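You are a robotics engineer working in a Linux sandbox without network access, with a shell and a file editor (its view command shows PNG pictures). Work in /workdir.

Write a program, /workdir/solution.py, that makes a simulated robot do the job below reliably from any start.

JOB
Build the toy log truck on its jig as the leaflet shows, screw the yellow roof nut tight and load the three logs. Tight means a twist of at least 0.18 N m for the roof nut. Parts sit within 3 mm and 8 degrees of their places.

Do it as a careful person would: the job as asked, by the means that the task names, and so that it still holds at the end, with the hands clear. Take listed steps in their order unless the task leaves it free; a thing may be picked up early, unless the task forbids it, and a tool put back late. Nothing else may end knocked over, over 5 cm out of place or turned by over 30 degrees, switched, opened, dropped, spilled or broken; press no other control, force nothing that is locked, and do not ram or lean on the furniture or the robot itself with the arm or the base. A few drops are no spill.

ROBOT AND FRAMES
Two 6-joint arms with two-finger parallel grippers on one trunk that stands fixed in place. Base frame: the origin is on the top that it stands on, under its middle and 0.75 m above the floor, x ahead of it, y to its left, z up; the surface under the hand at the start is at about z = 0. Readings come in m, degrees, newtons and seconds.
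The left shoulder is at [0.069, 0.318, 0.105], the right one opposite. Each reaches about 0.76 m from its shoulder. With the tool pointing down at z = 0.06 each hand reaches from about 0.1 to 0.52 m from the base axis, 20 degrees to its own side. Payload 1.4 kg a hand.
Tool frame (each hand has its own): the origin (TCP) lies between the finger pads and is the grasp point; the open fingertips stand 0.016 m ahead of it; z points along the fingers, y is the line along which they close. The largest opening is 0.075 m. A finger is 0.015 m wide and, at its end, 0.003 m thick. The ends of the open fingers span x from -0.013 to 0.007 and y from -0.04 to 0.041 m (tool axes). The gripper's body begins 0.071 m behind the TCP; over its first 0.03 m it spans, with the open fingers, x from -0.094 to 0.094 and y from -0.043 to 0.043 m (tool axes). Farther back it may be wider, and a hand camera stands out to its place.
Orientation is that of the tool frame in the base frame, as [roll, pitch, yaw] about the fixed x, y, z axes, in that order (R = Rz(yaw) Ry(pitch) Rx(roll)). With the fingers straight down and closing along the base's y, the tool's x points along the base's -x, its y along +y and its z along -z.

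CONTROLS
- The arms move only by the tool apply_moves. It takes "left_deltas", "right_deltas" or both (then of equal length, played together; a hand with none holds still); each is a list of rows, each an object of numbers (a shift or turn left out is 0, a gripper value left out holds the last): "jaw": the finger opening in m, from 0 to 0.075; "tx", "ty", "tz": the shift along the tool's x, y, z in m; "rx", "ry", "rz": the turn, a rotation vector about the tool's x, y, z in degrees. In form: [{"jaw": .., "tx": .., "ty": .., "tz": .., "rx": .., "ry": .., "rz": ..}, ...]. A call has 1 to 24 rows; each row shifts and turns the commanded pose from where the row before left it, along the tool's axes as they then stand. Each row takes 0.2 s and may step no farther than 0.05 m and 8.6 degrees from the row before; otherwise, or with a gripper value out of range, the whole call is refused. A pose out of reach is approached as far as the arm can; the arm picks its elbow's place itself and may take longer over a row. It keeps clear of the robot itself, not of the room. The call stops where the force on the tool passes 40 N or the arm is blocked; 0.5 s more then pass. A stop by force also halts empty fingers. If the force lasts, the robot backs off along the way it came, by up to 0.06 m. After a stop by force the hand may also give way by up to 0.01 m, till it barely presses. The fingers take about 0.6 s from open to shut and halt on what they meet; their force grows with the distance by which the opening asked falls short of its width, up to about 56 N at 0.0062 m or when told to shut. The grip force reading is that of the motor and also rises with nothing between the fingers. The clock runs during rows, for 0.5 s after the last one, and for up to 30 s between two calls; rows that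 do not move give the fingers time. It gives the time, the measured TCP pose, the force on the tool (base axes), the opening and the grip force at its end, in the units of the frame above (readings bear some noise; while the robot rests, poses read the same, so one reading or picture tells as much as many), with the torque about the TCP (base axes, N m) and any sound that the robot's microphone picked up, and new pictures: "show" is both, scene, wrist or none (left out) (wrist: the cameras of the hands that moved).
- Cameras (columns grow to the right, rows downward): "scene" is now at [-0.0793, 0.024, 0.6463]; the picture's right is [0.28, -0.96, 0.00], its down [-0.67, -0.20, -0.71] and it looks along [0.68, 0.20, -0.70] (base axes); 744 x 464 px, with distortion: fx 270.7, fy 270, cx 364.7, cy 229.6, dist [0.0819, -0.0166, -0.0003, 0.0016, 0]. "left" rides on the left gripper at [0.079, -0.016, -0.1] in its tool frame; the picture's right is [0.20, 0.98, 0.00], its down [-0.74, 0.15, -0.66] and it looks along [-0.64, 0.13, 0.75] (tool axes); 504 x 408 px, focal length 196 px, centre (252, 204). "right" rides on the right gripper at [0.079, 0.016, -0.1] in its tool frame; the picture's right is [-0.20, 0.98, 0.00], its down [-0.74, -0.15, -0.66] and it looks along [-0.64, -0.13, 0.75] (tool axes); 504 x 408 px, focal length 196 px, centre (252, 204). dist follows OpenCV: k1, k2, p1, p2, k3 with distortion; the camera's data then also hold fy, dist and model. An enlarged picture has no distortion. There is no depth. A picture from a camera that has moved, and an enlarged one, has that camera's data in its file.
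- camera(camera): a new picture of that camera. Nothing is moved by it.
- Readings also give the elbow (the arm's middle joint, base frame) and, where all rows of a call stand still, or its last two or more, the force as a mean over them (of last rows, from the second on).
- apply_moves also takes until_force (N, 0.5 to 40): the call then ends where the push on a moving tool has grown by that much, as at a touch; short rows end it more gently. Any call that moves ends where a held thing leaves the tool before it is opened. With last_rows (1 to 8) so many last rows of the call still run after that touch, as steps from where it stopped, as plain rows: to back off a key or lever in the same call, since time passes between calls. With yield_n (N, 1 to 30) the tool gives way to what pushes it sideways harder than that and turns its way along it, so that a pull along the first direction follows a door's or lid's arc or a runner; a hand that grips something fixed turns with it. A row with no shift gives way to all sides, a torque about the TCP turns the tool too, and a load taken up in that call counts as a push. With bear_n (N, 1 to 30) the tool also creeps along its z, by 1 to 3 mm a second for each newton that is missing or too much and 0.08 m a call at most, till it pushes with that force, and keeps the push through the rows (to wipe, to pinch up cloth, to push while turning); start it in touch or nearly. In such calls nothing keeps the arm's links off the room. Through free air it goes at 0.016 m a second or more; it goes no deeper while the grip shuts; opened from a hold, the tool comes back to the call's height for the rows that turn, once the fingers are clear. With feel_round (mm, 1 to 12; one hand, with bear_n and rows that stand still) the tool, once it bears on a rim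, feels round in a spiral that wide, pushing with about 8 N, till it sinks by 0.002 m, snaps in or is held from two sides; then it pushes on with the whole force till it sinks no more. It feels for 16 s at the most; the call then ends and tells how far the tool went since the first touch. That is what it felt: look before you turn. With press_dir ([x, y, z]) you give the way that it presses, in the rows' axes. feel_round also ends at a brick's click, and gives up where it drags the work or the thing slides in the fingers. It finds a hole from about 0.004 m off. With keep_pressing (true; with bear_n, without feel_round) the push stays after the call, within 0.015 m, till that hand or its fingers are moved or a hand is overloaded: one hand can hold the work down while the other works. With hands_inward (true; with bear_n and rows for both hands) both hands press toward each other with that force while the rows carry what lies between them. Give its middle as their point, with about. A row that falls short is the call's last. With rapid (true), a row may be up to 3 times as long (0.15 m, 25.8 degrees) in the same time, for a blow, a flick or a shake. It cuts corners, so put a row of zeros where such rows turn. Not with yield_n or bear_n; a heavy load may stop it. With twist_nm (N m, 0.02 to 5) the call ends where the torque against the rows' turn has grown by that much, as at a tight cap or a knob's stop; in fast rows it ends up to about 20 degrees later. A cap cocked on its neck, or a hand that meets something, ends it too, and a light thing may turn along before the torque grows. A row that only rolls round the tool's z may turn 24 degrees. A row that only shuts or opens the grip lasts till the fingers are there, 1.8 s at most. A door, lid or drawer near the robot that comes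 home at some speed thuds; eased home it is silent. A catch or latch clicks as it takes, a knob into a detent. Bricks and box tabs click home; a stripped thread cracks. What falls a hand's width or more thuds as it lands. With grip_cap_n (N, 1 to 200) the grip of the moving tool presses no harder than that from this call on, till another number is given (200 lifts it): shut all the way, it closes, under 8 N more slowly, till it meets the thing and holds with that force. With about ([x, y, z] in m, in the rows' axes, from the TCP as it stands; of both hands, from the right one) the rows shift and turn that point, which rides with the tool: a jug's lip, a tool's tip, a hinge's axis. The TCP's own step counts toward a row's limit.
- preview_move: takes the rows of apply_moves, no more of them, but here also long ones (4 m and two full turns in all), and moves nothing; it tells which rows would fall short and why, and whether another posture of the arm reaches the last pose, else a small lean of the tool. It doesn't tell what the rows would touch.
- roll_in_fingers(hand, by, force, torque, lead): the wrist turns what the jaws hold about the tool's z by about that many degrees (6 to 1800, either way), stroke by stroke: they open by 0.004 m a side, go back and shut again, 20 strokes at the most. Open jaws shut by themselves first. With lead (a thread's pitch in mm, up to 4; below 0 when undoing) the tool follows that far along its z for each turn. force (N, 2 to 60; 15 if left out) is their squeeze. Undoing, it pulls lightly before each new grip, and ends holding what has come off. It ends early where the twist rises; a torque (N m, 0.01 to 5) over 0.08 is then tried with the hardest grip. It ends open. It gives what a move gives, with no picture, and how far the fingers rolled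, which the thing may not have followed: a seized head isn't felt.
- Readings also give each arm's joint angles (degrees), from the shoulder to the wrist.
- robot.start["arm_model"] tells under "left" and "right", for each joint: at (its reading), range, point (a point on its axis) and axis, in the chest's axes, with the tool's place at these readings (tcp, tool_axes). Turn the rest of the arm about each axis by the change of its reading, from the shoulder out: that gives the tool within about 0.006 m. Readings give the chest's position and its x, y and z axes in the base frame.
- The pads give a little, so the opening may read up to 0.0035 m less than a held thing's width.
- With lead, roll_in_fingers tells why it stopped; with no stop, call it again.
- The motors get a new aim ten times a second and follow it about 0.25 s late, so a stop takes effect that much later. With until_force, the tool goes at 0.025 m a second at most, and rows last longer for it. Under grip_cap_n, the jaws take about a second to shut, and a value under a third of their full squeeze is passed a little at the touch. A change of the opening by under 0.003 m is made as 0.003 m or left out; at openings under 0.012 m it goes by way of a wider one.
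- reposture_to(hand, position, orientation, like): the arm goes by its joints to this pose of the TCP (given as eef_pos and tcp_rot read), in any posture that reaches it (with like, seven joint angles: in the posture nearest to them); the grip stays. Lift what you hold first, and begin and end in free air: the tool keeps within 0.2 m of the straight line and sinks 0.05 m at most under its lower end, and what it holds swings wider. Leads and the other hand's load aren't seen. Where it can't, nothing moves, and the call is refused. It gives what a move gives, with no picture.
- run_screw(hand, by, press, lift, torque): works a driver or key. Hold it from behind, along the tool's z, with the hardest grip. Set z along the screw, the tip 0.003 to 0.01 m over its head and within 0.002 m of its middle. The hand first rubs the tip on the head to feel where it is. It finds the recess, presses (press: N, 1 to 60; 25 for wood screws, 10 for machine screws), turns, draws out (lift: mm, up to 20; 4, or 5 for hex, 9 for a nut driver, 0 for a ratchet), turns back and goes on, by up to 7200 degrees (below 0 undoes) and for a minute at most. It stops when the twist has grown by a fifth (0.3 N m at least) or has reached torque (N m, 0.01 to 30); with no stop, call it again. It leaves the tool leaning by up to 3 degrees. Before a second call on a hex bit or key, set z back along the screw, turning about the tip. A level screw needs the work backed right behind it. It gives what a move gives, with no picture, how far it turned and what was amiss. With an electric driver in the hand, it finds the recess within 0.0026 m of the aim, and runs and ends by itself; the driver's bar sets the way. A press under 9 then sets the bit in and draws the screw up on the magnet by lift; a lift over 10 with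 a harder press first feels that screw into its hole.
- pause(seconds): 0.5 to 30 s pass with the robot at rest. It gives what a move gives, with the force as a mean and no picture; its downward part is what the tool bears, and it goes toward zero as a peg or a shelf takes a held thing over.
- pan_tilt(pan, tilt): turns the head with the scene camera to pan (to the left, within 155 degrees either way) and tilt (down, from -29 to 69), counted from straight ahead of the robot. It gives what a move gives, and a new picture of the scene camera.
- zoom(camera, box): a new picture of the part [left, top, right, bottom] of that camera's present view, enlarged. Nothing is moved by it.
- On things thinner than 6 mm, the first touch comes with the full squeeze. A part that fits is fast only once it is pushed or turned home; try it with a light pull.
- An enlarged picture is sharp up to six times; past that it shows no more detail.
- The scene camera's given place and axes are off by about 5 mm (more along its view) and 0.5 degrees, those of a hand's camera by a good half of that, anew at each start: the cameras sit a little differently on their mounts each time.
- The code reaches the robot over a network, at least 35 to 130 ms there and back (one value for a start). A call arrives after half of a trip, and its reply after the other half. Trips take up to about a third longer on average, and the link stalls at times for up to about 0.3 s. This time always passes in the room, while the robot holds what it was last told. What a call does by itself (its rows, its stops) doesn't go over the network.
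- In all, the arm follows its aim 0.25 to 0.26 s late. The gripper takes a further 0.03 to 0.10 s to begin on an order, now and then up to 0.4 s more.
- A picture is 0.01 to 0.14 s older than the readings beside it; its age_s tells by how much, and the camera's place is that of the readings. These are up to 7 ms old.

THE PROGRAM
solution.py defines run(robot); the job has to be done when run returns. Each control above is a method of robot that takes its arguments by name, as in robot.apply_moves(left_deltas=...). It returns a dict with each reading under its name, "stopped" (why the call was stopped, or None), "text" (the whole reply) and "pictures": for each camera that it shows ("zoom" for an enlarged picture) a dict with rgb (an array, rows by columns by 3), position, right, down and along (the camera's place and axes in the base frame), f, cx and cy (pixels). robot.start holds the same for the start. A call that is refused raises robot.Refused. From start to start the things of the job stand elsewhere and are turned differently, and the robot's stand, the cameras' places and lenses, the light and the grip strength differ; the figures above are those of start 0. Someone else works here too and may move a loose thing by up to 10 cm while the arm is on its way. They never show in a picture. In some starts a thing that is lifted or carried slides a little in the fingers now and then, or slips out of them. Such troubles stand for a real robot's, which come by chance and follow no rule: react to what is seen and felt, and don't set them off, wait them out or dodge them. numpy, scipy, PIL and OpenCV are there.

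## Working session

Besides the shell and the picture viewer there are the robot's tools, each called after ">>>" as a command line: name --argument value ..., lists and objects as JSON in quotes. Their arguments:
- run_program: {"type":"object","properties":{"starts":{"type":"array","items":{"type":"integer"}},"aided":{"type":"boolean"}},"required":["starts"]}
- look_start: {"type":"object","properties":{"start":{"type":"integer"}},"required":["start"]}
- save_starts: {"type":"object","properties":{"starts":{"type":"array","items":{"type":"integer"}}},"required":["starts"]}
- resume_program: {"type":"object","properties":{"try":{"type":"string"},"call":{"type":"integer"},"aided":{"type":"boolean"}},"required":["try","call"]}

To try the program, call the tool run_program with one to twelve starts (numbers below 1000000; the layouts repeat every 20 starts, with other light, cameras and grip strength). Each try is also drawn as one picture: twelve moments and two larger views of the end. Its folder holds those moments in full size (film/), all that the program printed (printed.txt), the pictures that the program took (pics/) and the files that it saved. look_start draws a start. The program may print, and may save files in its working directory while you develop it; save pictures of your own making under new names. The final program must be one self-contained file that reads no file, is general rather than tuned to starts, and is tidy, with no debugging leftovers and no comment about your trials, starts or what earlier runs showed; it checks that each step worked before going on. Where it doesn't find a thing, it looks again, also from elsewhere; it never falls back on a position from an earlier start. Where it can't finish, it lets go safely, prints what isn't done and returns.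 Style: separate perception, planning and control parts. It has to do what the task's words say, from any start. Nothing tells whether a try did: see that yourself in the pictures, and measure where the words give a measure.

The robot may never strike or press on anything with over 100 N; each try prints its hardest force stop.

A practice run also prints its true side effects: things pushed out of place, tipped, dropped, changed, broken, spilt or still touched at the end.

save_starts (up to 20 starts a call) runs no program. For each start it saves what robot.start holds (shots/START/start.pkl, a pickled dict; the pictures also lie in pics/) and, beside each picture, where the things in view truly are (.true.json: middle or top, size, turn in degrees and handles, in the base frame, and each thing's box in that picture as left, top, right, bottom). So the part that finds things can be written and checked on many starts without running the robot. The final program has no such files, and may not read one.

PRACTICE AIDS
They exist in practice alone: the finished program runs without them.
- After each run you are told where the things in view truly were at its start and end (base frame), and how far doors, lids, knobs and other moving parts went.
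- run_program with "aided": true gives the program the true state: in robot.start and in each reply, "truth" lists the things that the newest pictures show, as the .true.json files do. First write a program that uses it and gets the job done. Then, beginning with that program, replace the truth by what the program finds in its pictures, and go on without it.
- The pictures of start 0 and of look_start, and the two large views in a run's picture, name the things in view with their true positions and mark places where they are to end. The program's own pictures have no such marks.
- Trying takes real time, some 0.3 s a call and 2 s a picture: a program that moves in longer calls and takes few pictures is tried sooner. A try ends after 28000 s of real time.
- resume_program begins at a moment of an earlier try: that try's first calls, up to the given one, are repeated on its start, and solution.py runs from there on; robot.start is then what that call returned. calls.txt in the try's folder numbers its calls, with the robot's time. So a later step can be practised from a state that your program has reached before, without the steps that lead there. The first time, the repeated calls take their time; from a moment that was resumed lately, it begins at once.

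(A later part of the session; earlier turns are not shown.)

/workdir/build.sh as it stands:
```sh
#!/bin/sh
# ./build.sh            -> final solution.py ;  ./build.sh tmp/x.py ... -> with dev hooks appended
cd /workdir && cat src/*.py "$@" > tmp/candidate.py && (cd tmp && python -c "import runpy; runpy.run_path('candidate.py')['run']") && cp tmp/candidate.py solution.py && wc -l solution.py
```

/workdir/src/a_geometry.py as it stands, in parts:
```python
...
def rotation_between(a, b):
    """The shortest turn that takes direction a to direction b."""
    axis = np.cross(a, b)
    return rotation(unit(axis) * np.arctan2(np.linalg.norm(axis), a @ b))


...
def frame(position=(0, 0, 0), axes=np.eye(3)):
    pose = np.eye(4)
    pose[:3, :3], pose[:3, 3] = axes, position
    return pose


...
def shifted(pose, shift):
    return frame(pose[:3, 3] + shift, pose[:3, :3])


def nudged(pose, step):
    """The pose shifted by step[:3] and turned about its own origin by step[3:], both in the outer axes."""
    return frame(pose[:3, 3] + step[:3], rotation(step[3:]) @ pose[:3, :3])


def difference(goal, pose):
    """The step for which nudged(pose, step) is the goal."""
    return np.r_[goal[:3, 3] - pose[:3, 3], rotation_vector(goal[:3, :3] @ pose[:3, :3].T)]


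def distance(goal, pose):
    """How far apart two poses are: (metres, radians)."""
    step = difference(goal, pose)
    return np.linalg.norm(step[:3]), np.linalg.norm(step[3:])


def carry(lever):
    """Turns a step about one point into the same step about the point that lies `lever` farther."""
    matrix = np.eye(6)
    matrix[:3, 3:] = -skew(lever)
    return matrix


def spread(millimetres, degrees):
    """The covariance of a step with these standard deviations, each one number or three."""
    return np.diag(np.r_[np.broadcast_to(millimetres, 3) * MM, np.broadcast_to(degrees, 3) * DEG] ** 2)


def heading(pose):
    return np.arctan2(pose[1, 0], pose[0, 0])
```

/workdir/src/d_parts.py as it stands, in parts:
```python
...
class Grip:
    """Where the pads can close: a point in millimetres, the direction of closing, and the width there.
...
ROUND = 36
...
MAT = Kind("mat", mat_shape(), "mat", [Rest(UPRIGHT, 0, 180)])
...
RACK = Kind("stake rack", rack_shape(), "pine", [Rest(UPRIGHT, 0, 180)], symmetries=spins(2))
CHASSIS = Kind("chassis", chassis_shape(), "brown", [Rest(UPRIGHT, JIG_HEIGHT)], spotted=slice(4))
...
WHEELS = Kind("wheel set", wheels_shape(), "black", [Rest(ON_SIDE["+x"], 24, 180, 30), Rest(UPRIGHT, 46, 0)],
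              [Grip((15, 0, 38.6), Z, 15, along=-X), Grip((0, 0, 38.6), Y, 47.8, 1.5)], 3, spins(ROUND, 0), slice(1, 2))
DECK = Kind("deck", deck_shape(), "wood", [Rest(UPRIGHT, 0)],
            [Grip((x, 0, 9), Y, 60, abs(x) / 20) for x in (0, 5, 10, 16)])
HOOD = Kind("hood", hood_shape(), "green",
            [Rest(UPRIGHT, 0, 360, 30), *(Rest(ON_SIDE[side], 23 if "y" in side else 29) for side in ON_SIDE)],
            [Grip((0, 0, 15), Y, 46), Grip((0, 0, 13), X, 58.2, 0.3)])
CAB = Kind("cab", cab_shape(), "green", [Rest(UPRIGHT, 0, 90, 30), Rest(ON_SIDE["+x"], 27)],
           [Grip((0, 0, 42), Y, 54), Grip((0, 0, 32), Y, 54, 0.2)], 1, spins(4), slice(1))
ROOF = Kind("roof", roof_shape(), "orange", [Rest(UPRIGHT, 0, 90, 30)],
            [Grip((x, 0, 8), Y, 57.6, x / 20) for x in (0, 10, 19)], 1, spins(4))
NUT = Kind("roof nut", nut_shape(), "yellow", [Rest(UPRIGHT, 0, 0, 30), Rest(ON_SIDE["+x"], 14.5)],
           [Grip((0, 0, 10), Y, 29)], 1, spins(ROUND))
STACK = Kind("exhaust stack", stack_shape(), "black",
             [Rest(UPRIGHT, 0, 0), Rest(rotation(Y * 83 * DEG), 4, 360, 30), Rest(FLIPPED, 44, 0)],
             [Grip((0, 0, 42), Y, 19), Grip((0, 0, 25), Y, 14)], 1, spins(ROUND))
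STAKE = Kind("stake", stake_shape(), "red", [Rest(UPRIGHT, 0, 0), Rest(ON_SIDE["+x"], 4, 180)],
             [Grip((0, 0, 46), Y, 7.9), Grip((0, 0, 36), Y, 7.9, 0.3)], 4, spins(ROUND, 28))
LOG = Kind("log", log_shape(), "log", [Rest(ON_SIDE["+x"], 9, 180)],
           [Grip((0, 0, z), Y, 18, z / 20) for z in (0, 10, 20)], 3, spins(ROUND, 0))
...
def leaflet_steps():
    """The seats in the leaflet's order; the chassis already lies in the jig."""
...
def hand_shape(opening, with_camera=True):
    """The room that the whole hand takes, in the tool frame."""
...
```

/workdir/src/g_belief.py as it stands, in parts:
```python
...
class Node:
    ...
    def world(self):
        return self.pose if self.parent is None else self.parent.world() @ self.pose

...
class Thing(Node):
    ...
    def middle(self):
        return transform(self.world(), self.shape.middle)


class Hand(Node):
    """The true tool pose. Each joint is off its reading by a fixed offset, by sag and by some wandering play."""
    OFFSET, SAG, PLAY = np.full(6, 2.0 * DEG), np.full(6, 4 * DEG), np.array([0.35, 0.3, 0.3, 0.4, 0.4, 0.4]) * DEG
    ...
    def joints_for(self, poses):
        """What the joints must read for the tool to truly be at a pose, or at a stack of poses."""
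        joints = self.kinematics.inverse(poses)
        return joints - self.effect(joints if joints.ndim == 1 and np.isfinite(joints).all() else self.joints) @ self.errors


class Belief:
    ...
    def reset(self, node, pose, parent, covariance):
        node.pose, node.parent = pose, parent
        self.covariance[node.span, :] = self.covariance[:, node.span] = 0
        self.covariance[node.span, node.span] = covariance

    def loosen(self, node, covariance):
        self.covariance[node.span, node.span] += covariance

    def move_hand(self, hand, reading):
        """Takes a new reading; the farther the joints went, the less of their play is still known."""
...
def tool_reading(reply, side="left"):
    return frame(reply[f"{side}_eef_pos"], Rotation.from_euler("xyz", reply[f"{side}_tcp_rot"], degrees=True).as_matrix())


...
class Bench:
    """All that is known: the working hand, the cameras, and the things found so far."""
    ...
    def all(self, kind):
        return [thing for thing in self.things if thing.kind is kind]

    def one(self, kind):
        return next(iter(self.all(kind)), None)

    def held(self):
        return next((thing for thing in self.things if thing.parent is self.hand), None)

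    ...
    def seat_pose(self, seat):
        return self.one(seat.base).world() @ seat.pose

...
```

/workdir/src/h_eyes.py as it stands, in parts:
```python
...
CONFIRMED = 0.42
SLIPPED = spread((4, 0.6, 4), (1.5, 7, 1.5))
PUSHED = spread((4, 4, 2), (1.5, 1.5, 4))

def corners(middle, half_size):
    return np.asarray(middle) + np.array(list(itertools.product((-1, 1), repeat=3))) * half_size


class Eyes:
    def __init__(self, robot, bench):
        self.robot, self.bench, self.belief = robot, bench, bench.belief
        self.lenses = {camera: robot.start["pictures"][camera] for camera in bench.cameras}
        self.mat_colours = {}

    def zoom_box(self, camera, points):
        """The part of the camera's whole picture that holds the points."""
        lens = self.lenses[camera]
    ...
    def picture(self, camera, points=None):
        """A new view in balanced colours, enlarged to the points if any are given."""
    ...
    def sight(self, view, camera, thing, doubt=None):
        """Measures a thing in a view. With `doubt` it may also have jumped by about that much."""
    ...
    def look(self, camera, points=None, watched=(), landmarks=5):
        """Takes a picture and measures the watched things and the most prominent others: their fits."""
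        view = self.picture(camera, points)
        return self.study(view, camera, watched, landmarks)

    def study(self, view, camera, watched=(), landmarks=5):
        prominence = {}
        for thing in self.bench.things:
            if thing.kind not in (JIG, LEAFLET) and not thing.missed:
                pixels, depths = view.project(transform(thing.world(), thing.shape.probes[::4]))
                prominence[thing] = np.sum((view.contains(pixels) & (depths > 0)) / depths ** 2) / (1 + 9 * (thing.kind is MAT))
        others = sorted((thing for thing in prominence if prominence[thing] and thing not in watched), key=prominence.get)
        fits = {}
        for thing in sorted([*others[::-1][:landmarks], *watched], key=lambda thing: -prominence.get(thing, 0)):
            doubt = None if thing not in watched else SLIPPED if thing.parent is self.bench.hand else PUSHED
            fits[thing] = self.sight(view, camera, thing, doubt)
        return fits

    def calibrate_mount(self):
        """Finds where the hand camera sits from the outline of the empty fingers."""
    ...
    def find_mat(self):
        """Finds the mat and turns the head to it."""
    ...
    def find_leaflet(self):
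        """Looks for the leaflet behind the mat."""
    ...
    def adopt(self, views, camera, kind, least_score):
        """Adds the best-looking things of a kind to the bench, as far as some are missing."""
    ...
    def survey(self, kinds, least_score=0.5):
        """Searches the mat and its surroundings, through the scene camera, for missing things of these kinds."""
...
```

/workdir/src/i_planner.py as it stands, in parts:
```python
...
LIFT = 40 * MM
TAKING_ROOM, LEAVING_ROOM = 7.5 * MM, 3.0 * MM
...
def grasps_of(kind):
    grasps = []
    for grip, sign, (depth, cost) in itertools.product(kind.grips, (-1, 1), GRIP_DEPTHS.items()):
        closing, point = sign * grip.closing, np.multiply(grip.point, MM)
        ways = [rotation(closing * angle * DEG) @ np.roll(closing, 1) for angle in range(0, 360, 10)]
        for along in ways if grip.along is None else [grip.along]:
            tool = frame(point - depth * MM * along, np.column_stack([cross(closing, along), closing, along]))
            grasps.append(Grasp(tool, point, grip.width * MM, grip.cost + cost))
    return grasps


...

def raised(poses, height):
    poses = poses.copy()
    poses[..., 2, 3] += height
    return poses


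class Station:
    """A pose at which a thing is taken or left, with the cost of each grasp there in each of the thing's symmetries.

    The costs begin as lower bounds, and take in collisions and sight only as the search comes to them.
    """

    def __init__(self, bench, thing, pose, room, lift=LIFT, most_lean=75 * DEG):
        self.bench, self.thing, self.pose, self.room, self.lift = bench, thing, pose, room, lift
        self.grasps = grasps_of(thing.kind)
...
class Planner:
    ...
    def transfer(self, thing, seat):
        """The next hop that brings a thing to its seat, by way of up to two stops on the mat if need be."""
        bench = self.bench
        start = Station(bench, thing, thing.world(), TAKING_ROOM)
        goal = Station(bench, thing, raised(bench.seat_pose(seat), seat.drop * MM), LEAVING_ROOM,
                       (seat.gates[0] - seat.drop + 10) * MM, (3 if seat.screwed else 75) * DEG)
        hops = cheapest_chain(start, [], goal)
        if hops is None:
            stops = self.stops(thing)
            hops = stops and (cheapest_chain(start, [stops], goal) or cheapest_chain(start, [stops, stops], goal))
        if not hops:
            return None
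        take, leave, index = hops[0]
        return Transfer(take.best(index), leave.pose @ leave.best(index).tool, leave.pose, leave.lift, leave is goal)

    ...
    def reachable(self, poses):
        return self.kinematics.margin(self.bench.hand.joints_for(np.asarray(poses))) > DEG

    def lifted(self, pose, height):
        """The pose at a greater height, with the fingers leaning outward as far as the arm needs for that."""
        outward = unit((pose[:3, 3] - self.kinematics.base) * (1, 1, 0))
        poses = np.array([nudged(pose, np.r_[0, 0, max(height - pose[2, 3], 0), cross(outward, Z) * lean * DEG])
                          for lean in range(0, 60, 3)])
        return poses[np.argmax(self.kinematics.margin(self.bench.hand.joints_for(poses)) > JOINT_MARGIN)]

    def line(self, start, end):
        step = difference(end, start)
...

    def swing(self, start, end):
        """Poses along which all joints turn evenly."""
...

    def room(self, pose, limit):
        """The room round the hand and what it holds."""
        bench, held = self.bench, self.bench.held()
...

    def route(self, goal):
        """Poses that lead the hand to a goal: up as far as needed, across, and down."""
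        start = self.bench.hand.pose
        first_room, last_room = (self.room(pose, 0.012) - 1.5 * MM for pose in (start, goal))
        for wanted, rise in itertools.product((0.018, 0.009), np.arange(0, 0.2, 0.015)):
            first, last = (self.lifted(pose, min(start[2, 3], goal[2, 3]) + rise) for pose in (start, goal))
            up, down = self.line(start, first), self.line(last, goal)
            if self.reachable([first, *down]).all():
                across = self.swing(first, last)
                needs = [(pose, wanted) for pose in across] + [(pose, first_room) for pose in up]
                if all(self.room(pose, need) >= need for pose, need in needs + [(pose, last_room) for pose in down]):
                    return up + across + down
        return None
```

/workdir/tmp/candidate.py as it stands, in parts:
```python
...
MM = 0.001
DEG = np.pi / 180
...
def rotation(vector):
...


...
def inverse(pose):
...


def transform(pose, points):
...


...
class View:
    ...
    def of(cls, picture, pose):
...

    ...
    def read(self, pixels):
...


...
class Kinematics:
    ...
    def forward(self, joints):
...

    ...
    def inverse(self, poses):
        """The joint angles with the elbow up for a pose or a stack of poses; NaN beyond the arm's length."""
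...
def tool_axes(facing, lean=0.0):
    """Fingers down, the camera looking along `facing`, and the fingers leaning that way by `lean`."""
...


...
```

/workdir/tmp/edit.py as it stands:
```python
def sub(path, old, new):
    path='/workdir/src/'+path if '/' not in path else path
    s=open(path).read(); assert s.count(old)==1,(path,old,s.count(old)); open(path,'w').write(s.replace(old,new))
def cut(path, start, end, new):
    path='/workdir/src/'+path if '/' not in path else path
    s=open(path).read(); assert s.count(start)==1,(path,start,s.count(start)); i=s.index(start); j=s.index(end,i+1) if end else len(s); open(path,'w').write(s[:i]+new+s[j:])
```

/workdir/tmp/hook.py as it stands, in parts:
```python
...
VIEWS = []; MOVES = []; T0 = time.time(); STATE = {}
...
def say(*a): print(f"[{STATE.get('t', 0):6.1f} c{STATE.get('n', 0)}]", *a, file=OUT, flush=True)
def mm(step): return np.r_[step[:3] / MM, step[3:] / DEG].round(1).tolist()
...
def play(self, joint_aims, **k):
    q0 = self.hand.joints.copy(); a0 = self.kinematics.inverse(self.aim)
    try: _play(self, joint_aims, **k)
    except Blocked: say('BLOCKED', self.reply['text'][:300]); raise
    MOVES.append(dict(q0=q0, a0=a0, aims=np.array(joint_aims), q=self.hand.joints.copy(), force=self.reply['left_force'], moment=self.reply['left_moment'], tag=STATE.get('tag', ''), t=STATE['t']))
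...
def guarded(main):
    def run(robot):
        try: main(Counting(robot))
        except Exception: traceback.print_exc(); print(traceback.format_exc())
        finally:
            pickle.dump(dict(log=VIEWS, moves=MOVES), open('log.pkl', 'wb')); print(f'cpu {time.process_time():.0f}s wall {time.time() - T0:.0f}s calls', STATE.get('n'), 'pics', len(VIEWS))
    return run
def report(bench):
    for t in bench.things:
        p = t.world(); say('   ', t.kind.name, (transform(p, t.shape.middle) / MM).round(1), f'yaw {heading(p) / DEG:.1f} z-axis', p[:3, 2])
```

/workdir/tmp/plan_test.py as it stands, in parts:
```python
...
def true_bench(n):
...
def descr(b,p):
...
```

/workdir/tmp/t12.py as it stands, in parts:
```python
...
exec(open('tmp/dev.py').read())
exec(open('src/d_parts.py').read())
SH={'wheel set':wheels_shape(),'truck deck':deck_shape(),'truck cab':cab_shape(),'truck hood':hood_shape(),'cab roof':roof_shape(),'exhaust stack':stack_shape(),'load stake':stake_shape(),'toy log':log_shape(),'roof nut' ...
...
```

```bash
cd /workdir && python - <<'E'
exec(open('/workdir/tmp/edit.py').read())
sub('i_planner.py','''        ways = [rotation(closing * angle * DEG) @ np.roll(closing, 1) for angle in range(0, 360, 10)]
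''','''        ways = [rotation(closing * angle) @ np.roll(closing, 1) for angle in angles]
''')
sub('i_planner.py','''    grasps = []
    for grip, sign''','''    grasps, angles = [], np.arange(0, 360, 10 if len(kind.symmetries) >= ROUND else 3) * DEG
    for grip, sign''')
sub('d_parts.py','[Grip((x, 0, 8), Y, 57.6, x / 20) for x in (0, 10, 19)]','[Grip((x, 0, 10.5), Y, 57.6, x / 20) for x in (0, 10, 19)]')
E
cat > tmp/t22.py <<'E'
__name__='x'; exec(open('/workdir/tmp/plan_test.py').read())
for n in range(20):
    b=true_bench(n); pl=Planner(b); ch=b.one(CHASSIS)
    for seat in leaflet_steps()[:8]:
        L=[t for t in b.all(seat.kind) if t.parent is None]
        if not L: print(n,'no',seat.name); continue
        t=L[0]
        if seat.kind in (DECK,HOOD,CAB,ROOF,NUT):
            t0=time.time(); tr=pl.transfer(t,seat)
            if tr is None: print(n,seat.name,'NO PLAN')
            elif seat.kind is ROOF or not tr.direct:
                tool=t.world()@tr.grasp.tool; h=hand_shape(.075); pts=transform(tool,h.points)
                print(n,f'{seat.name:8}',f'c{tr.grasp.cost:.1f}',descr(b,tool),'->',descr(b,tr.hand),'' if tr.direct else 'STOP',f'tip {pts[:16,2].min()/MM-11:.1f} cam {pts[-8:,2].min()/MM-11:.1f} {time.time()-t0:.1f}s')
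        t.pose,t.parent=inverse(ch.pose)@b.seat_pose(seat),ch
E
time python tmp/t22.py
```

```text
0 roof     c0.8 face   90 lean  45 z  29 m 46 -> face   -0 lean  45 z 129 m 40  tip 1.0 cam 8.0 0.3s
1 deck     c0.8 face   87 lean  12 z  30 m 23 -> face  -30 lean  12 z  31 m 24 STOP tip 1.6 cam 80.7 1.1s
1 roof     c0.8 face   79 lean  30 z  31 m 33 -> face   -0 lean  30 z 131 m 41  tip 1.8 cam 43.4 0.3s
1 roof nut NO PLAN
2 roof     c0.8 face   75 lean  27 z  31 m 33 -> face   -0 lean  27 z 131 m 38  tip 2.1 cam 50.3 0.3s
2 roof nut NO PLAN
3 roof     c0.8 face   90 lean  45 z  29 m 46 -> face   -0 lean  45 z 129 m 40  tip 1.0 cam 8.0 0.2s
3 roof nut NO PLAN
4 roof     c0.8 face    5 lean  42 z  29 m 46 -> face   -0 lean  42 z 130 m 43  tip 1.1 cam 15.2 0.3s
4 roof nut NO PLAN
5 roof     c0.8 face   90 lean  45 z  29 m 46 -> face   -0 lean  45 z 129 m 40  tip 1.0 cam 8.0 0.2s
5 roof nut NO PLAN
6 roof     c0.8 face   90 lean  45 z  29 m 46 -> face   -0 lean  45 z 129 m 40  tip 1.0 cam 8.0 0.3s
6 roof nut NO PLAN
7 roof     c1.3 face   10 lean  45 z  29 m 43 -> face   -0 lean  45 z 129 m 39  tip 1.0 cam 8.0 0.2s
7 roof nut NO PLAN
8 deck     c0.8 face   97 lean  24 z  29 m 28 -> face  150 lean  24 z  30 m 26 STOP tip 0.3 cam 55.1 0.9s
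8 roof     c0.8 face   90 lean  45 z  29 m 46 -> face   -0 lean  45 z 129 m 40  tip 1.0 cam 8.0 0.3s
8 no roof nut
9 roof     c0.8 face    8 lean  45 z  29 m 44 -> face   -0 lean  45 z 129 m 40  tip 1.0 cam 8.0 0.2s
10 roof     c0.8 face   90 lean  45 z  29 m 46 -> face   -0 lean  45 z 129 m 40  tip 1.0 cam 8.0 0.2s
10 roof nut NO PLAN
11 roof     c0.8 face   55 lean  27 z  31 m 39 -> face   -0 lean  27 z 131 m 38  tip 2.1 cam 50.3 0.4s
11 roof nut NO PLAN
12 roof     c0.8 face   79 lean  21 z  31 m 27 -> face   -0 lean  21 z 132 m 31  tip 2.6 cam 63.7 0.4s
12 roof nut NO PLAN
13 roof     c0.8 face   90 lean  45 z  29 m 46 -> face   -0 lean  45 z 129 m 40  tip 1.0 cam 8.0 0.3s
13 roof nut NO PLAN
14 roof     c0.8 face   38 lean  33 z  30 m 43 -> face   -0 lean  33 z 131 m 44  tip 1.6 cam 36.4 0.2s
14 roof nut NO PLAN
15 roof     c0.8 face   90 lean  45 z  29 m 46 -> face   -0 lean  45 z 129 m 40  tip 1.0 cam 8.0 0.3s
15 roof nut NO PLAN
16 roof     c0.8 face   86 lean  39 z  30 m 44 -> face   -0 lean  39 z 130 m 46  tip 1.2 cam 22.3 0.3s
16 roof nut NO PLAN
17 deck     c0.8 face   92 lean  18 z  30 m 25 -> face  150 lean  18 z  30 m 26 STOP tip 0.9 cam 68.2 1.1s
17 roof     c0.8 face   26 lean  27 z  31 m 38 -> face   -0 lean  27 z 131 m 38  tip 2.1 cam 50.3 0.4s
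17 roof nut NO PLAN
18 roof     c0.8 face   86 lean  42 z  29 m 47 -> face   -0 lean  42 z 130 m 43  tip 1.1 cam 15.2 0.3s
18 roof nut NO PLAN
19 roof     c0.8 face   70 lean  33 z  30 m 41 -> face   -0 lean  33 z 131 m 44  tip 1.6 cam 36.4 0.3s
19 roof nut NO PLAN
real	0m59.766s
user	0m58.717s
sys	0m0.756s
```

```bash
cd /workdir && cat > src/j_arm.py <<'E'


# ======================================================================================================
# Control: the working arm
# ======================================================================================================

class Mishap(Exception):
    """A step did not work out."""


class Arm:
    """Brings the true hand to poses. `aim` is the commanded pose, which the soft joints trail by droop and friction."""
    FRICTION = 0.17 * DEG

    def __init__(self, robot, bench):
        self.robot, self.bench, self.hand, self.kinematics = robot, bench, bench.hand, bench.kinematics
        self.reply, self.aim, self.droop = robot.start, tool_reading(robot.start), np.zeros(6)

    def _note(self, reply):
        self.reply, self.bench.opening = reply, reply["left_width"]
        self.bench.belief.move_hand(self.hand, tool_reading(reply))

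    def _rows(self, aims):
        """Rows that pass through the aims, skipping those that one row can span."""
        def span(aim):
            length, angle = distance(aim, last)
            return max(length / 0.035, angle / (8.4 * DEG))

        rows, last = [], self.aim
        for aim, following in zip(aims, [*aims[1:], None]):
            if following is not None and span(following) < 1:
                continue
            count = int(span(aim)) + 1
            step = difference(aim, last) / count
            for _ in range(count):
                local = step.reshape(2, 3) @ last[:3, :3]
                rows.append(dict(zip(("tx", "ty", "tz", "rx", "ry", "rz"), np.r_[local[0], local[1] / DEG].tolist())))
                last = nudged(last, step)
        return rows + [{}]

    def _play(self, joint_aims, **options):
        """Commands the joints through a series of angles."""
        if not np.isfinite(joint_aims).all():
            raise Mishap("a pose is out of reach")
        aims = [self.kinematics.forward(joints) for joints in joint_aims]
        rows = self._rows(aims)
        for first in range(0, len(rows), 24):
            self._note(self.robot.apply_moves(left_deltas=rows[first:first + 24], **options))
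            if self.reply["stopped"] or "out of reach" in self.reply["text"]:
                self.aim = tool_reading(self.reply)
                raise Mishap(f"the arm was stopped ({self.reply['stopped'] or 'out of reach'})")
        self.aim = aims[-1]

    def follow(self, poses, free=True, **options):
        """Moves through true hand poses in one go, learning the droop if in free air: the step still missing."""
        joints = np.array([self.hand.joints, *(self.hand.joints_for(pose) for pose in poses)])
        aims = joints[1:] + self.droop
        aims[-1] += self.FRICTION * np.tanh((joints[-1] - joints[-2]) / (0.2 * DEG))
        self._play(aims, **options)
        if free:
            trust = min(0.25 + np.abs(joints[-1] - joints[0]).max() / (30 * DEG), 0.75)
            self.droop += trust * np.clip(joints[-1] - self.hand.joints, -DEG / 2, DEG / 2)
        return difference(poses[-1], self.hand.pose)

    def settle(self, pose, tolerance=0.8 * MM, tries=3):
        """Corrects in free air until the hand is at a pose."""
        for _ in range(tries):
            length, angle = distance(pose, self.hand.pose)
            if length < tolerance and angle < 0.5 * DEG:
                break
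            self.follow([pose])

    def lower(self, pose, stride, give):
        """Comes straight down onto a pose in strides, till the hand stays back by more than `give`: the lag."""
        drop, lag = self.hand.pose[2, 3] - pose[2, 3], 0.0
        for height in np.linspace(drop, 0, max(int(drop / stride), 0) + 2)[1:]:
            lag = -self.follow([raised(pose, height)], free=False)[2]
            if lag > give:
                return lag + height
        return lag

    def jaw(self, opening):
        if opening == 0 or abs(opening - self.bench.opening) > 2 * MM:
            self._note(self.robot.apply_moves(left_deltas=[{"jaw": float(opening)}]))
E
cat > src/k_job.py <<'E'


# ======================================================================================================
# Control: the job
# ======================================================================================================

KINDS = (CHASSIS, RACK, CAB, DECK, WHEELS, HOOD, ROOF, NUT, STACK, STAKE, LOG)
LOOKOUTS = ((75, 0.33), (-45, 0.38), (5, 0.34))
HOVER, ENTRY, PRESS = 3.5 * MM, 6 * MM, 3 * MM
NUDGED = spread((0.4, 0.4, 0.02), (0.02, 0.02, 0.2))
SEARCH = [np.zeros(3)] * 2 + [rotation(Z * step * 2.4) @ X * (1.2 + 0.2 * step) * MM for step in range(8)]


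class Builder:
    def __init__(self, robot):
        self.bench = Bench(robot.start)
        self.belief, self.hand = self.bench.belief, self.bench.hand
        self.eyes, self.planner, self.arm = Eyes(robot, self.bench), Planner(self.bench), Arm(robot, self.bench)
        self.seated = {}

    # ---- Getting about and finding things ----

    def travel(self, pose):
        route = self.planner.route(pose)
        if route is None:
            raise Mishap("the hand has no free way")
        self.arm.follow(route)

    def go_to_lookout(self, azimuth, reach, height=0.21, lean=20):
        place = self.bench.kinematics.base * (1, 1, 0) + rotation(Z * azimuth * DEG) @ (reach, 0, height)
        self.travel(frame(place, tool_axes(azimuth * DEG, lean * DEG)))

    def get_to_know_the_bench(self):
        eyes = self.eyes
        for lookout in LOOKOUTS:
            self.go_to_lookout(*lookout)
            if self.bench.one(MAT) is None:
                if not eyes.find_mat():
                    continue
                eyes.find_leaflet()
            eyes.survey(KINDS)
            eyes.look("left", landmarks=9)
        if self.bench.one(CHASSIS) is None:
            raise Mishap("the chassis is not to be seen")
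        self.go_to_lookout(0, 0.25, 0.185, 10)
        eyes.look("left", landmarks=9)
        for opening in (0.025, 0.075):
            self.arm.jaw(opening)
            eyes.calibrate_mount()

    def find(self, kind):
        """A loose thing of a kind; it is searched for if none is known."""
        bench, eyes = self.bench, self.eyes
        for lookout in (None, *LOOKOUTS):
            if not bench.loose(kind):
                if lookout:
                    self.go_to_lookout(*lookout)
                eyes.survey([kind])
            if not bench.loose(kind):
                eyes.adopt([eyes.picture("left")], "left", kind, 0.5)
        if not bench.loose(kind):
            raise Mishap(f"no loose {kind.name} is to be seen")
        return min(bench.loose(kind), key=lambda thing: np.linalg.norm(thing.middle() - bench.kinematics.base))

    # ---- Taking ----

    def watch_loose(self, thing):
        """Measures a loose thing from close by, and forgets it if it is gone."""
        fits = [self.eyes.look("left", points, [thing])[thing] for points in (None, thing.surroundings())]
        if max(fit.support for fit in fits) < CONFIRMED:
            self.bench.things.remove(thing)
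            raise Mishap(f"the {thing.kind.name} is no longer where it was")

    def take(self, thing, grasp):
        arm, hand = self.arm, self.hand
        planned, tool = thing.world(), thing.world() @ grasp.tool

        def above(height):
            return raised(thing.kind.twin(thing.world(), planned) @ grasp.tool, height)

        arm.jaw(grasp.opening(TAKING_ROOM))
        self.travel(raised(tool, LIFT))
        self.watch_loose(thing)
        length, angle = distance(above(0), tool)
        if length > 10 * MM or angle > 10 * DEG:
            raise Mishap(f"the {thing.kind.name} lies otherwise than it seemed")
        arm.settle(above(LIFT), 2 * MM)
        for height in (12 * MM, 0):
            if arm.lower(above(height), 10 * MM, 4 * MM) > 4 * MM:
                raise Mishap(f"the fingers met something on their way to the {thing.kind.name}")
            self.watch_loose(thing)
        arm.settle(above(0), MM, 2)
        held = inverse(hand.pose) @ thing.kind.twin(thing.world(), planned)
        arm.jaw(0)
        if not self.grips(grasp):
            raise Mishap(f"the fingers did not close on the {thing.kind.name}")
        point = transform(held, grasp.point)
        square_up = rotation_between(held[:3, :3] @ grasp.tool[:3, 1], Y)
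        held = frame(point * (1, 0, 1), square_up) @ frame(-point) @ held
        lever = carry(held[:3, 3] - point)
        self.belief.reset(thing, held, hand, lever @ spread((0.6, 0.3, 0.6), (0.6, 1.2, 0.6)) @ lever.T)
        thing.supports = {}
        arm.follow([raised(hand.pose, LIFT / 2), raised(hand.pose, LIFT)])
        self.watch_held(thing, grasp)

    def grips(self, grasp):
        return -4.5 * MM < self.bench.opening - grasp.width < 2.5 * MM

    def watch_held(self, thing, grasp, base=None, spot=None):
        """Measures the held thing, and with it the part that it goes onto."""
        if not self.grips(grasp):
            raise Mishap(f"the {thing.kind.name} slipped out of the fingers")
        watched = [thing] if base is None else [base, thing]
        self.eyes.look("left", None, watched)
        if spot is not None:
            self.eyes.look("left", corners(spot, 0.022), watched, 2)
            self.eyes.look("scene", corners(spot, 0.05), watched, 3)

    # ---- Leaving ----

    def hand_over(self, thing, seat, transfer, height):
        """The hand pose that has the held thing at a height above its seat."""
        goal = thing.kind.twin(self.bench.seat_pose(seat), transfer.hand @ thing.pose)
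        return raised(goal, height) @ inverse(thing.pose)

    def off_seat(self, thing, seat):
        """The step from a seat to where a thing's middle is, in the seat's base's axes."""
        twin = thing.kind.twin(self.bench.seat_pose(seat), thing.world())
        step = difference(thing.world() @ frame(thing.shape.middle), twin @ frame(thing.shape.middle))
        return (step.reshape(2, 3) @ self.bench.one(seat.base).world()[:3, :3]).ravel()

    def watch_seat(self, thing, seat, transfer, height):
        self.belief.loosen(self.bench.one(CHASSIS), NUDGED)
        spot = self.bench.seat_pose(seat)[:3, 3] + Z * (height + 8 * MM)
        self.watch_held(thing, transfer.grasp, self.bench.one(seat.base), spot)

    def line_up(self, thing, seat, transfer, height, offset):
        for _ in range(4):
            self.arm.settle(shifted(self.hand_over(thing, seat, transfer, height), offset))
            self.watch_seat(thing, seat, transfer, height)
            miss = difference(shifted(self.hand_over(thing, seat, transfer, height), offset), self.hand.pose)
            if np.linalg.norm(miss[:2]) < MM and np.linalg.norm(miss[3:]) < DEG:
                break

    def pass_gate(self, thing, seat, transfer, gate):
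        """Lines the thing up just above a height where it must enter, and feels it in."""
        for offset in SEARCH:
            self.line_up(thing, seat, transfer, gate + HOVER, offset)
            self.arm.lower(shifted(self.hand_over(thing, seat, transfer, gate - ENTRY), offset), 3.5 * MM, 5 * MM)
            self.watch_seat(thing, seat, transfer, gate - ENTRY)
            miss = self.off_seat(thing, seat)
            if miss[2] < gate - ENTRY / 2 and np.linalg.norm(miss[3:]) < 4 * DEG:
                return
            self.arm.follow([raised(self.hand.pose, gate + HOVER - miss[2])])
        raise Mishap(f"the {seat.name} does not go in")

    def slide_down(self, thing, seat, transfer, height):
        """Lowers a thing that has entered, looking now and then."""
        for _ in range(8):
            remaining = self.off_seat(thing, seat)[2] - height
            if remaining < 3 * MM:
                return
            stage = height + max(remaining - 25 * MM, 0)
            self.arm.lower(self.hand_over(thing, seat, transfer, stage), 9 * MM, 6 * MM)
            self.watch_seat(thing, seat, transfer, stage)
        raise Mishap(f"the {seat.name} sticks on its way down")

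    def let_go(self, thing, grasp, parent, covariance):
        pose = thing.world() if parent is None else inverse(parent.world()) @ thing.world()
        self.arm.follow([self.hand.pose], free=False)
        self.arm.jaw(grasp.opening(LEAVING_ROOM))
        self.belief.reset(thing, pose, parent, covariance)
        thing.supports = {}

    def back_off(self, height):
        self.arm.follow(self.planner.way_up(height))

    def put_on_seat(self, thing, seat, transfer):
        gates = [gate * MM for gate in seat.gates]
        self.travel(self.hand_over(thing, seat, transfer, gates[0] + 10 * MM))
        self.watch_seat(thing, seat, transfer, gates[0] + 10 * MM)
        if seat.screwed:
            return self.screw_on(thing, seat, transfer)
        for gate in gates:
            if gate < gates[0]:
                self.slide_down(thing, seat, transfer, gate + HOVER + 2 * MM)
            self.pass_gate(thing, seat, transfer, gate)
        self.slide_down(thing, seat, transfer, seat.drop * MM + 3 * MM)
        self.arm.lower(self.hand_over(thing, seat, transfer, seat.drop * MM or -PRESS), 3 * MM, PRESS)
        self.let_go(thing, transfer.grasp, self.bench.one(CHASSIS), spread(1, 1))
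        self.back_off(35 * MM)

    def put_on_mat(self, thing, transfer):
        def above(height):
            return raised(thing.kind.twin(transfer.destination, transfer.hand @ thing.pose), height) @ inverse(thing.pose)

        self.travel(above(LIFT))
        self.watch_held(thing, transfer.grasp)
        self.arm.lower(above(10 * MM), 10 * MM, 4 * MM)
        self.watch_held(thing, transfer.grasp)
        self.arm.lower(above(-1.5 * MM), 3 * MM, 2 * MM)
        self.let_go(thing, transfer.grasp, None, spread(1, 1))
        self.back_off(LIFT)
        self.bench.things.remove(thing)

    def screw_on(self, thing, seat, transfer):
        raise SystemExit

    def check_seat(self, thing, seat):
        """Whether a thing that was let go sits in its place; if so it is taken to be level there."""
        chassis = self.bench.one(CHASSIS)
        nominal = inverse(chassis.world()) @ thing.kind.twin(self.bench.seat_pose(seat), thing.world())
        self.belief.loosen(chassis, NUDGED)
        self.belief.reset(thing, nominal, chassis, spread(1.2, 1.2))
        views = (("left", None), ("left", thing.surroundings()), ("scene", thing.surroundings()))
        support = max(self.eyes.look(camera, points, [thing])[thing].support for camera, points in views)
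        miss = self.off_seat(thing, seat)
        if support < CONFIRMED or np.linalg.norm(miss[:3]) > 2.8 * MM or np.linalg.norm(miss[3:]) > 6 * DEG:
            return False
        step = difference(thing.pose, nominal) * (1, 1, 0, 0, 0, 1)
        self.belief.reset(thing, nudged(nominal, step), chassis, spread((0.4, 0.4, 0.2), (0.2, 0.2, 0.4)))
        return True

    # ---- The steps ----

    def install(self, seat):
        thing = self.find(seat.kind)
        transfer = self.planner.transfer(thing, seat)
        if transfer is None:
            raise Mishap(f"the {seat.name} cannot be gripped where it lies")
        self.take(thing, transfer.grasp)
        if not transfer.direct:
            return self.put_on_mat(thing, transfer)
        self.put_on_seat(thing, seat, transfer)
        if not self.check_seat(thing, seat):
            raise Mishap(f"the {seat.name} does not sit in its place")
        self.seated[seat] = thing

    def build(self, steps):
        self.get_to_know_the_bench()
        for seat in steps:
            for _ in range(4):
                if seat not in self.seated:
                    self.install(seat)


def run(robot):
    Builder(robot).build(leaflet_steps())
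E
python - <<'E'
exec(open('/workdir/tmp/edit.py').read())
sub('g_belief.py','''        return transform(self.world(), self.shape.middle)
''','''        return transform(self.world(), self.shape.middle)

    def surroundings(self):
        return transform(self.world(), corners(self.shape.middle, np.ptp(self.shape.points, axis=0) / 2 + 8 * MM))
''')
cut('h_eyes.py','def corners(','class Eyes','')
sub('a_geometry.py','def heading(','''def raised(poses, height):
    """A pose, or a stack of poses, shifted straight up."""
    poses = poses.copy()
    poses[..., 2, 3] += height
    return poses


def corners(middle, half_size):
    return np.asarray(middle) + np.array(list(itertools.product((-1, 1), repeat=3))) * half_size


def heading(''')
cut('i_planner.py','def raised(','class Station','')
sub('g_belief.py','''    def held(self):''','''    def loose(self, kind):
        return [thing for thing in self.all(kind) if thing.parent is None]

    def held(self):''')
sub('i_planner.py','(3 if seat.screwed else 75) * DEG','(15 if seat.screwed else 75) * DEG')
cut('i_planner.py','    def route(self',None,'''    def lowest(self, pose):
        """The height of the lowest point of the hand and what it holds."""
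        held = self.bench.held()
        bodies = [(hand_shape(0.075), pose)] + ([] if held is None else [(held.shape, pose @ held.pose)])
        return min(transform(body_pose, shape.points)[:, 2].min() for shape, body_pose in bodies)

    def way_up(self, rise):
        start = self.bench.hand.pose
        return [self.lifted(start, start[2, 3] + height) for height in np.linspace(0, rise, 5)[1:]]

    def route(self, goal):
        """Poses that lead the hand to a goal: up, across and down. It crosses above things that it may not know of."""
        start = self.bench.hand.pose
        unknown = 0.085 if self.bench.one(CHASSIS) else 0.15
        first_room, last_room = (self.room(pose, 0.012) - 1.5 * MM for pose in (start, goal))
        for wanted, height in itertools.product((0.018, 0.009), np.arange(0.1, 0.32, 0.015)):
            first, last = self.lifted(start, height), self.lifted(goal, height)
            up, down = self.line(start, first), self.line(last, goal)
            if min(self.lowest(first), self.lowest(last)) > unknown and self.reachable([first, *down]).all():
                across = self.swing(first, last)
                needs = [(pose, wanted) for pose in across] + [(pose, first_room) for pose in up]
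                if all(self.room(pose, need) >= need for pose, need in needs + [(pose, last_room) for pose in down]):
                    return up + across + down
        return None
''')
sub('h_eyes.py','''            doubt = None if thing not in watched else SLIPPED if thing.parent is self.bench.hand else PUSHED
            fits[thing] = self.sight(view, camera, thing, doubt)''','''            doubt = {None: PUSHED, self.bench.hand: SLIPPED}.get(thing.parent) if thing in watched else None
            fits[thing] = self.sight(view, camera, thing, doubt)''')
s=open('/workdir/tmp/hook.py').read()
s=s.replace("except Blocked: say(","except Mishap: say(")
s=s[:s.index('def report(')]+'''def report(bench):
    for t in bench.things:
        p = t.world(); say('   ', t.kind.name, (transform(p, t.shape.middle) / MM).round(1), f'yaw {heading(p) / DEG:.1f} z-axis', p[:3, 2])
def wrap(cls, name, before=None, after=None):
    f = getattr(cls, name)
    def g(self, *a, **k):
        if before: before(self, *a, **k)
        try: r = f(self, *a, **k)
        except Mishap as m:
            if not hasattr(m, 'said'): m.said = 1; say('MISHAP in', name, m); print(f"c{STATE.get('n')} v{len(VIEWS)} MISHAP {STATE.get('tag')} {name}: {m}")
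            raise
        if after: after(self, r, *a, **k)
        return r
    setattr(cls, name, g)
def descr(p): return f"({p[0,3]/MM:.0f},{p[1,3]/MM:.0f},{p[2,3]/MM:.0f}) face {np.arctan2(-p[1,0],-p[0,0])/DEG:.0f} lean {np.arccos(-p[2,2])/DEG:.0f}"
def _tag(self, seat): STATE['tag'] = seat.name; say('=====', seat.name, f'cpu {time.process_time():.0f} wall {time.time() - T0:.0f}')
wrap(Builder, 'install', _tag)
wrap(Builder, 'get_to_know_the_bench', None, lambda s, r: report(s.bench))
wrap(Planner, 'transfer', None, lambda s, r, t, seat: r and say('plan', descr(t.world() @ r.grasp.tool), '->', descr(r.hand), 'direct' if r.direct else 'STOP', f'w {r.grasp.width / MM:.0f} cost {r.grasp.cost:.1f}'))
wrap(Arm, 'follow', None, lambda s, r, poses, free=True, **k: say('    move', len(poses), descr(s.hand.pose), 'miss', mm(r), 'F', s.reply['left_force'], '' if free else 'guarded'))
wrap(Arm, 'jaw', None, lambda s, r, w: say('    jaw', w, s.bench.opening))
wrap(Builder, 'take', None, lambda s, r, t, g: say('taken', mm(difference(t.pose, t.kind.twin(inverse(g.tool), t.pose)))))
wrap(Builder, 'watch_seat', None, lambda s, r, t, seat, tr, h: say('  seat', f'h {h / MM:.1f}', mm(s.off_seat(t, seat)), 'in hand', mm(difference(t.pose, t.kind.twin(inverse(tr.grasp.tool), t.pose)))))
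wrap(Builder, 'pass_gate', lambda s, t, seat, tr, g: say('gate', g))
wrap(Builder, 'check_seat', None, lambda s, r, t, seat: say('CHECK', seat.name, r, mm(s.off_seat(t, seat))))
for _n in ('travel', 'find', 'watch_loose', 'watch_held', 'slide_down', 'put_on_mat'): wrap(Builder, _n)
run = guarded(run)
'''
s=s.replace("except Exception: traceback.print_exc(); print(traceback.format_exc())","except BaseException: print(traceback.format_exc()[-900:])")
open('/workdir/tmp/hook.py','w').write(s)
E
./build.sh tmp/hook.py && python tmp/plan_test.py v 1 | cut -c1-130
```

```text
2037 solution.py
1 rear wheel set   w15 c0.8 face   90 lean   0 z  61 m 26 -> face   90 lean   0 z  62 m 27  200/42 145/29 1.4s 0.4s
1 middle wheel set w15 c0.8 face   90 lean  10 z  61 m 32 -> face   90 lean   0 z  62 m 27  116/34 148/50 1.5s 0.4s
1 front wheel set  w15 c0.8 face   90 lean  10 z  61 m 24 -> face  -90 lean -10 z  62 m 22  128/66 235/108 1.7s 2.4s
1 deck             w60 c0.8 face   87 lean  12 z  30 m 23 -> face  -30 lean  12 z  31 m 24 STOP 165/95 119/57 1.4s 0.7s
1 deck             w60 c0.6 face  150 lean   3 z  29 m 26 -> face   90 lean   3 z  61 m 27  119/39 179/56 0.8s 1.0s
1 hood             w46 c0.3 face   -5 lean   6 z  34 m 19 -> face  -90 lean   6 z  83 m 23  164/58 187/73 1.5s 1.6s
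1 cab              w54 c0.3 face   -1 lean  15 z  61 m 37 -> face   -0 lean  15 z 110 m 30  132/42 210/38 2.0s 0.8s
1 roof             w58 c0.8 face   79 lean  30 z  31 m 33 -> face   -0 lean  30 z 131 m 41  195/69 210/90 0.4s 2.1s
1 roof nut         w29 c0.8 face -100 lean  10 z  32 m 37 -> face  -10 lean  10 z 147 m 17  175/46 176/43 1.7s 0.9s
1 exhaust stack    w19 c0.0 face  -23 lean  10 z  55 m 24 -> face  -80 lean  10 z 119 m 17  199/52 182/52 1.7s 1.4s
1 stake 1          w8 c0.1 face  -50 lean  10 z  63 m 36 -> face   -0 lean  10 z  95 m 28  160/34 220/52 1.9s 0.9s
1 stake 2          w8 c0.0 face  -10 lean   0 z  59 m 24 -> face   50 lean   0 z  91 m 20  190/46 222/61 1.8s 1.1s
1 stake 3          w8 c0.0 face  -40 lean  10 z  59 m 33 -> face   20 lean  10 z  91 m 28  194/64 145/41 1.9s 0.7s
1 stake 4          w8 c0.0 face  -30 lean  10 z  59 m 29 -> face   30 lean  10 z  91 m 29  148/50 165/58 1.6s 0.9s
1 log 1            w18 c1.3 face  -90 lean   0 z  31 m 23 -> face   90 lean   0 z  79 m 22  178/76 191/88 3.3s 2.1s
1 log 2            w18 c0.8 face  -90 lean  10 z  31 m 28 -> face   93 lean  22 z  92 m 43  180/88 203/104 1.8s 2.9s
1 log 3            w18 c0.8 face  -90 lean  10 z  31 m 17 -> face   90 lean  10 z  97 m 21  175/114 198/98 1.8s 3.1s
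```

>>> run_program --starts '[0]'

```text
start 0: the program ran to its end; ended at 391 s after 472 calls; force stops 0; side effects: none; picture: runs/013_start0/film.png
truly, at the start (base frame, m): wheel set middle [0.262, 0.529, 0.035], turned -90.0 degrees; wheel set middle [0.262, 0.614, 0.035], turned -90.0 degrees; wheel set middle [0.262, 0.699, 0.035], turned -90.0 degrees; truck deck middle [0.377, 0.631, 0.019], turned -90.0 degrees; truck cab middle [0.482, 0.623, 0.043], turned 61.0 degrees; truck hood middle [0.449, 0.395, 0.025], turned 136.0 degrees; cab roof middle [0.472, 0.732, 0.019], turned -90.0 degrees; exhaust stack middle [0.44, 0.154, 0.033], turned -134.0 degrees; load stake middle [0.247, 0.08, 0.039], turned -90.0 degrees; load stake middle [0.297, 0.08, 0.039], turned -90.0 degrees; load stake middle [0.347, 0.08, 0.039], turned -90.0 degrees; load stake middle [0.397, 0.08, 0.039], turned -90.0 degrees; toy log middle [0.267, -0.032, 0.02], turned -148.0 degrees; toy log middle [0.337, -0.032, 0.02], turned -148.0 degrees; toy log middle [0.407, -0.032, 0.02], turned -147.0 degrees; roof nut middle [0.234, 0.382, 0.022], turned -67.0 degrees
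truly, at the end (base frame, m): wheel set middle [0.341, 0.424, 0.036], turned -90.0 degrees; wheel set middle [0.341, 0.364, 0.036], turned -90.0 degrees; wheel set middle [0.342, 0.239, 0.036], turned 90.0 degrees; truck deck middle [0.341, 0.33, 0.051], turned -90.0 degrees; truck cab middle [0.482, 0.623, 0.043], turned 61.0 degrees; truck hood middle [0.341, 0.231, 0.073], turned -90.0 degrees; cab roof middle [0.472, 0.732, 0.019], turned -90.0 degrees; exhaust stack middle [0.44, 0.154, 0.033], turned -134.0 degrees; load stake middle [0.247, 0.08, 0.039], turned -90.0 degrees; load stake middle [0.297, 0.08, 0.039], turned -90.0 degrees; load stake middle [0.347, 0.08, 0.039], turned -90.0 degrees; load stake middle [0.397, 0.08, 0.039], turned -90.0 degrees; toy log middle [0.267, -0.032, 0.02], turned 179.0 degrees; toy log middle [0.337, -0.032, 0.02], turned 6.0 degrees; toy log middle [0.407, -0.032, 0.02], turned 0.0 degrees; roof nut middle [0.234, 0.382, 0.022], turned -67.0 degrees
  r = _umath_linalg.det(a, signature=signature)
3] @ pose[:3, :3].T)]
                                            ~~~~~~~~~~~~~~~^^^^^^^^^^^^^^^^^^^^^^^^^^^^^^^
  File "solution.py", line 43, in rotation_vector
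    return Rotation.from_matrix(matrix[:3, :3]).as_rotvec()
           ~~~~~~~~~~~~~~~~~~~~^^^^^^^^^^^^^^^^
  File "scipy/spatial/transform/_rotation.pyx", line 1159, in scipy.spatial.transform._rotation.Rotation.from_matrix
    u, s, vh = gufunc(a, signature=signature)
               ~~~~~~^^^^^^^^^^^^^^^^^^^^^^^^
    raise LinAlgError("SVD did not converge")
numpy.linalg.LinAlgError: SVD did not converge

cpu 90s wall 628s calls 472 pics 243
```

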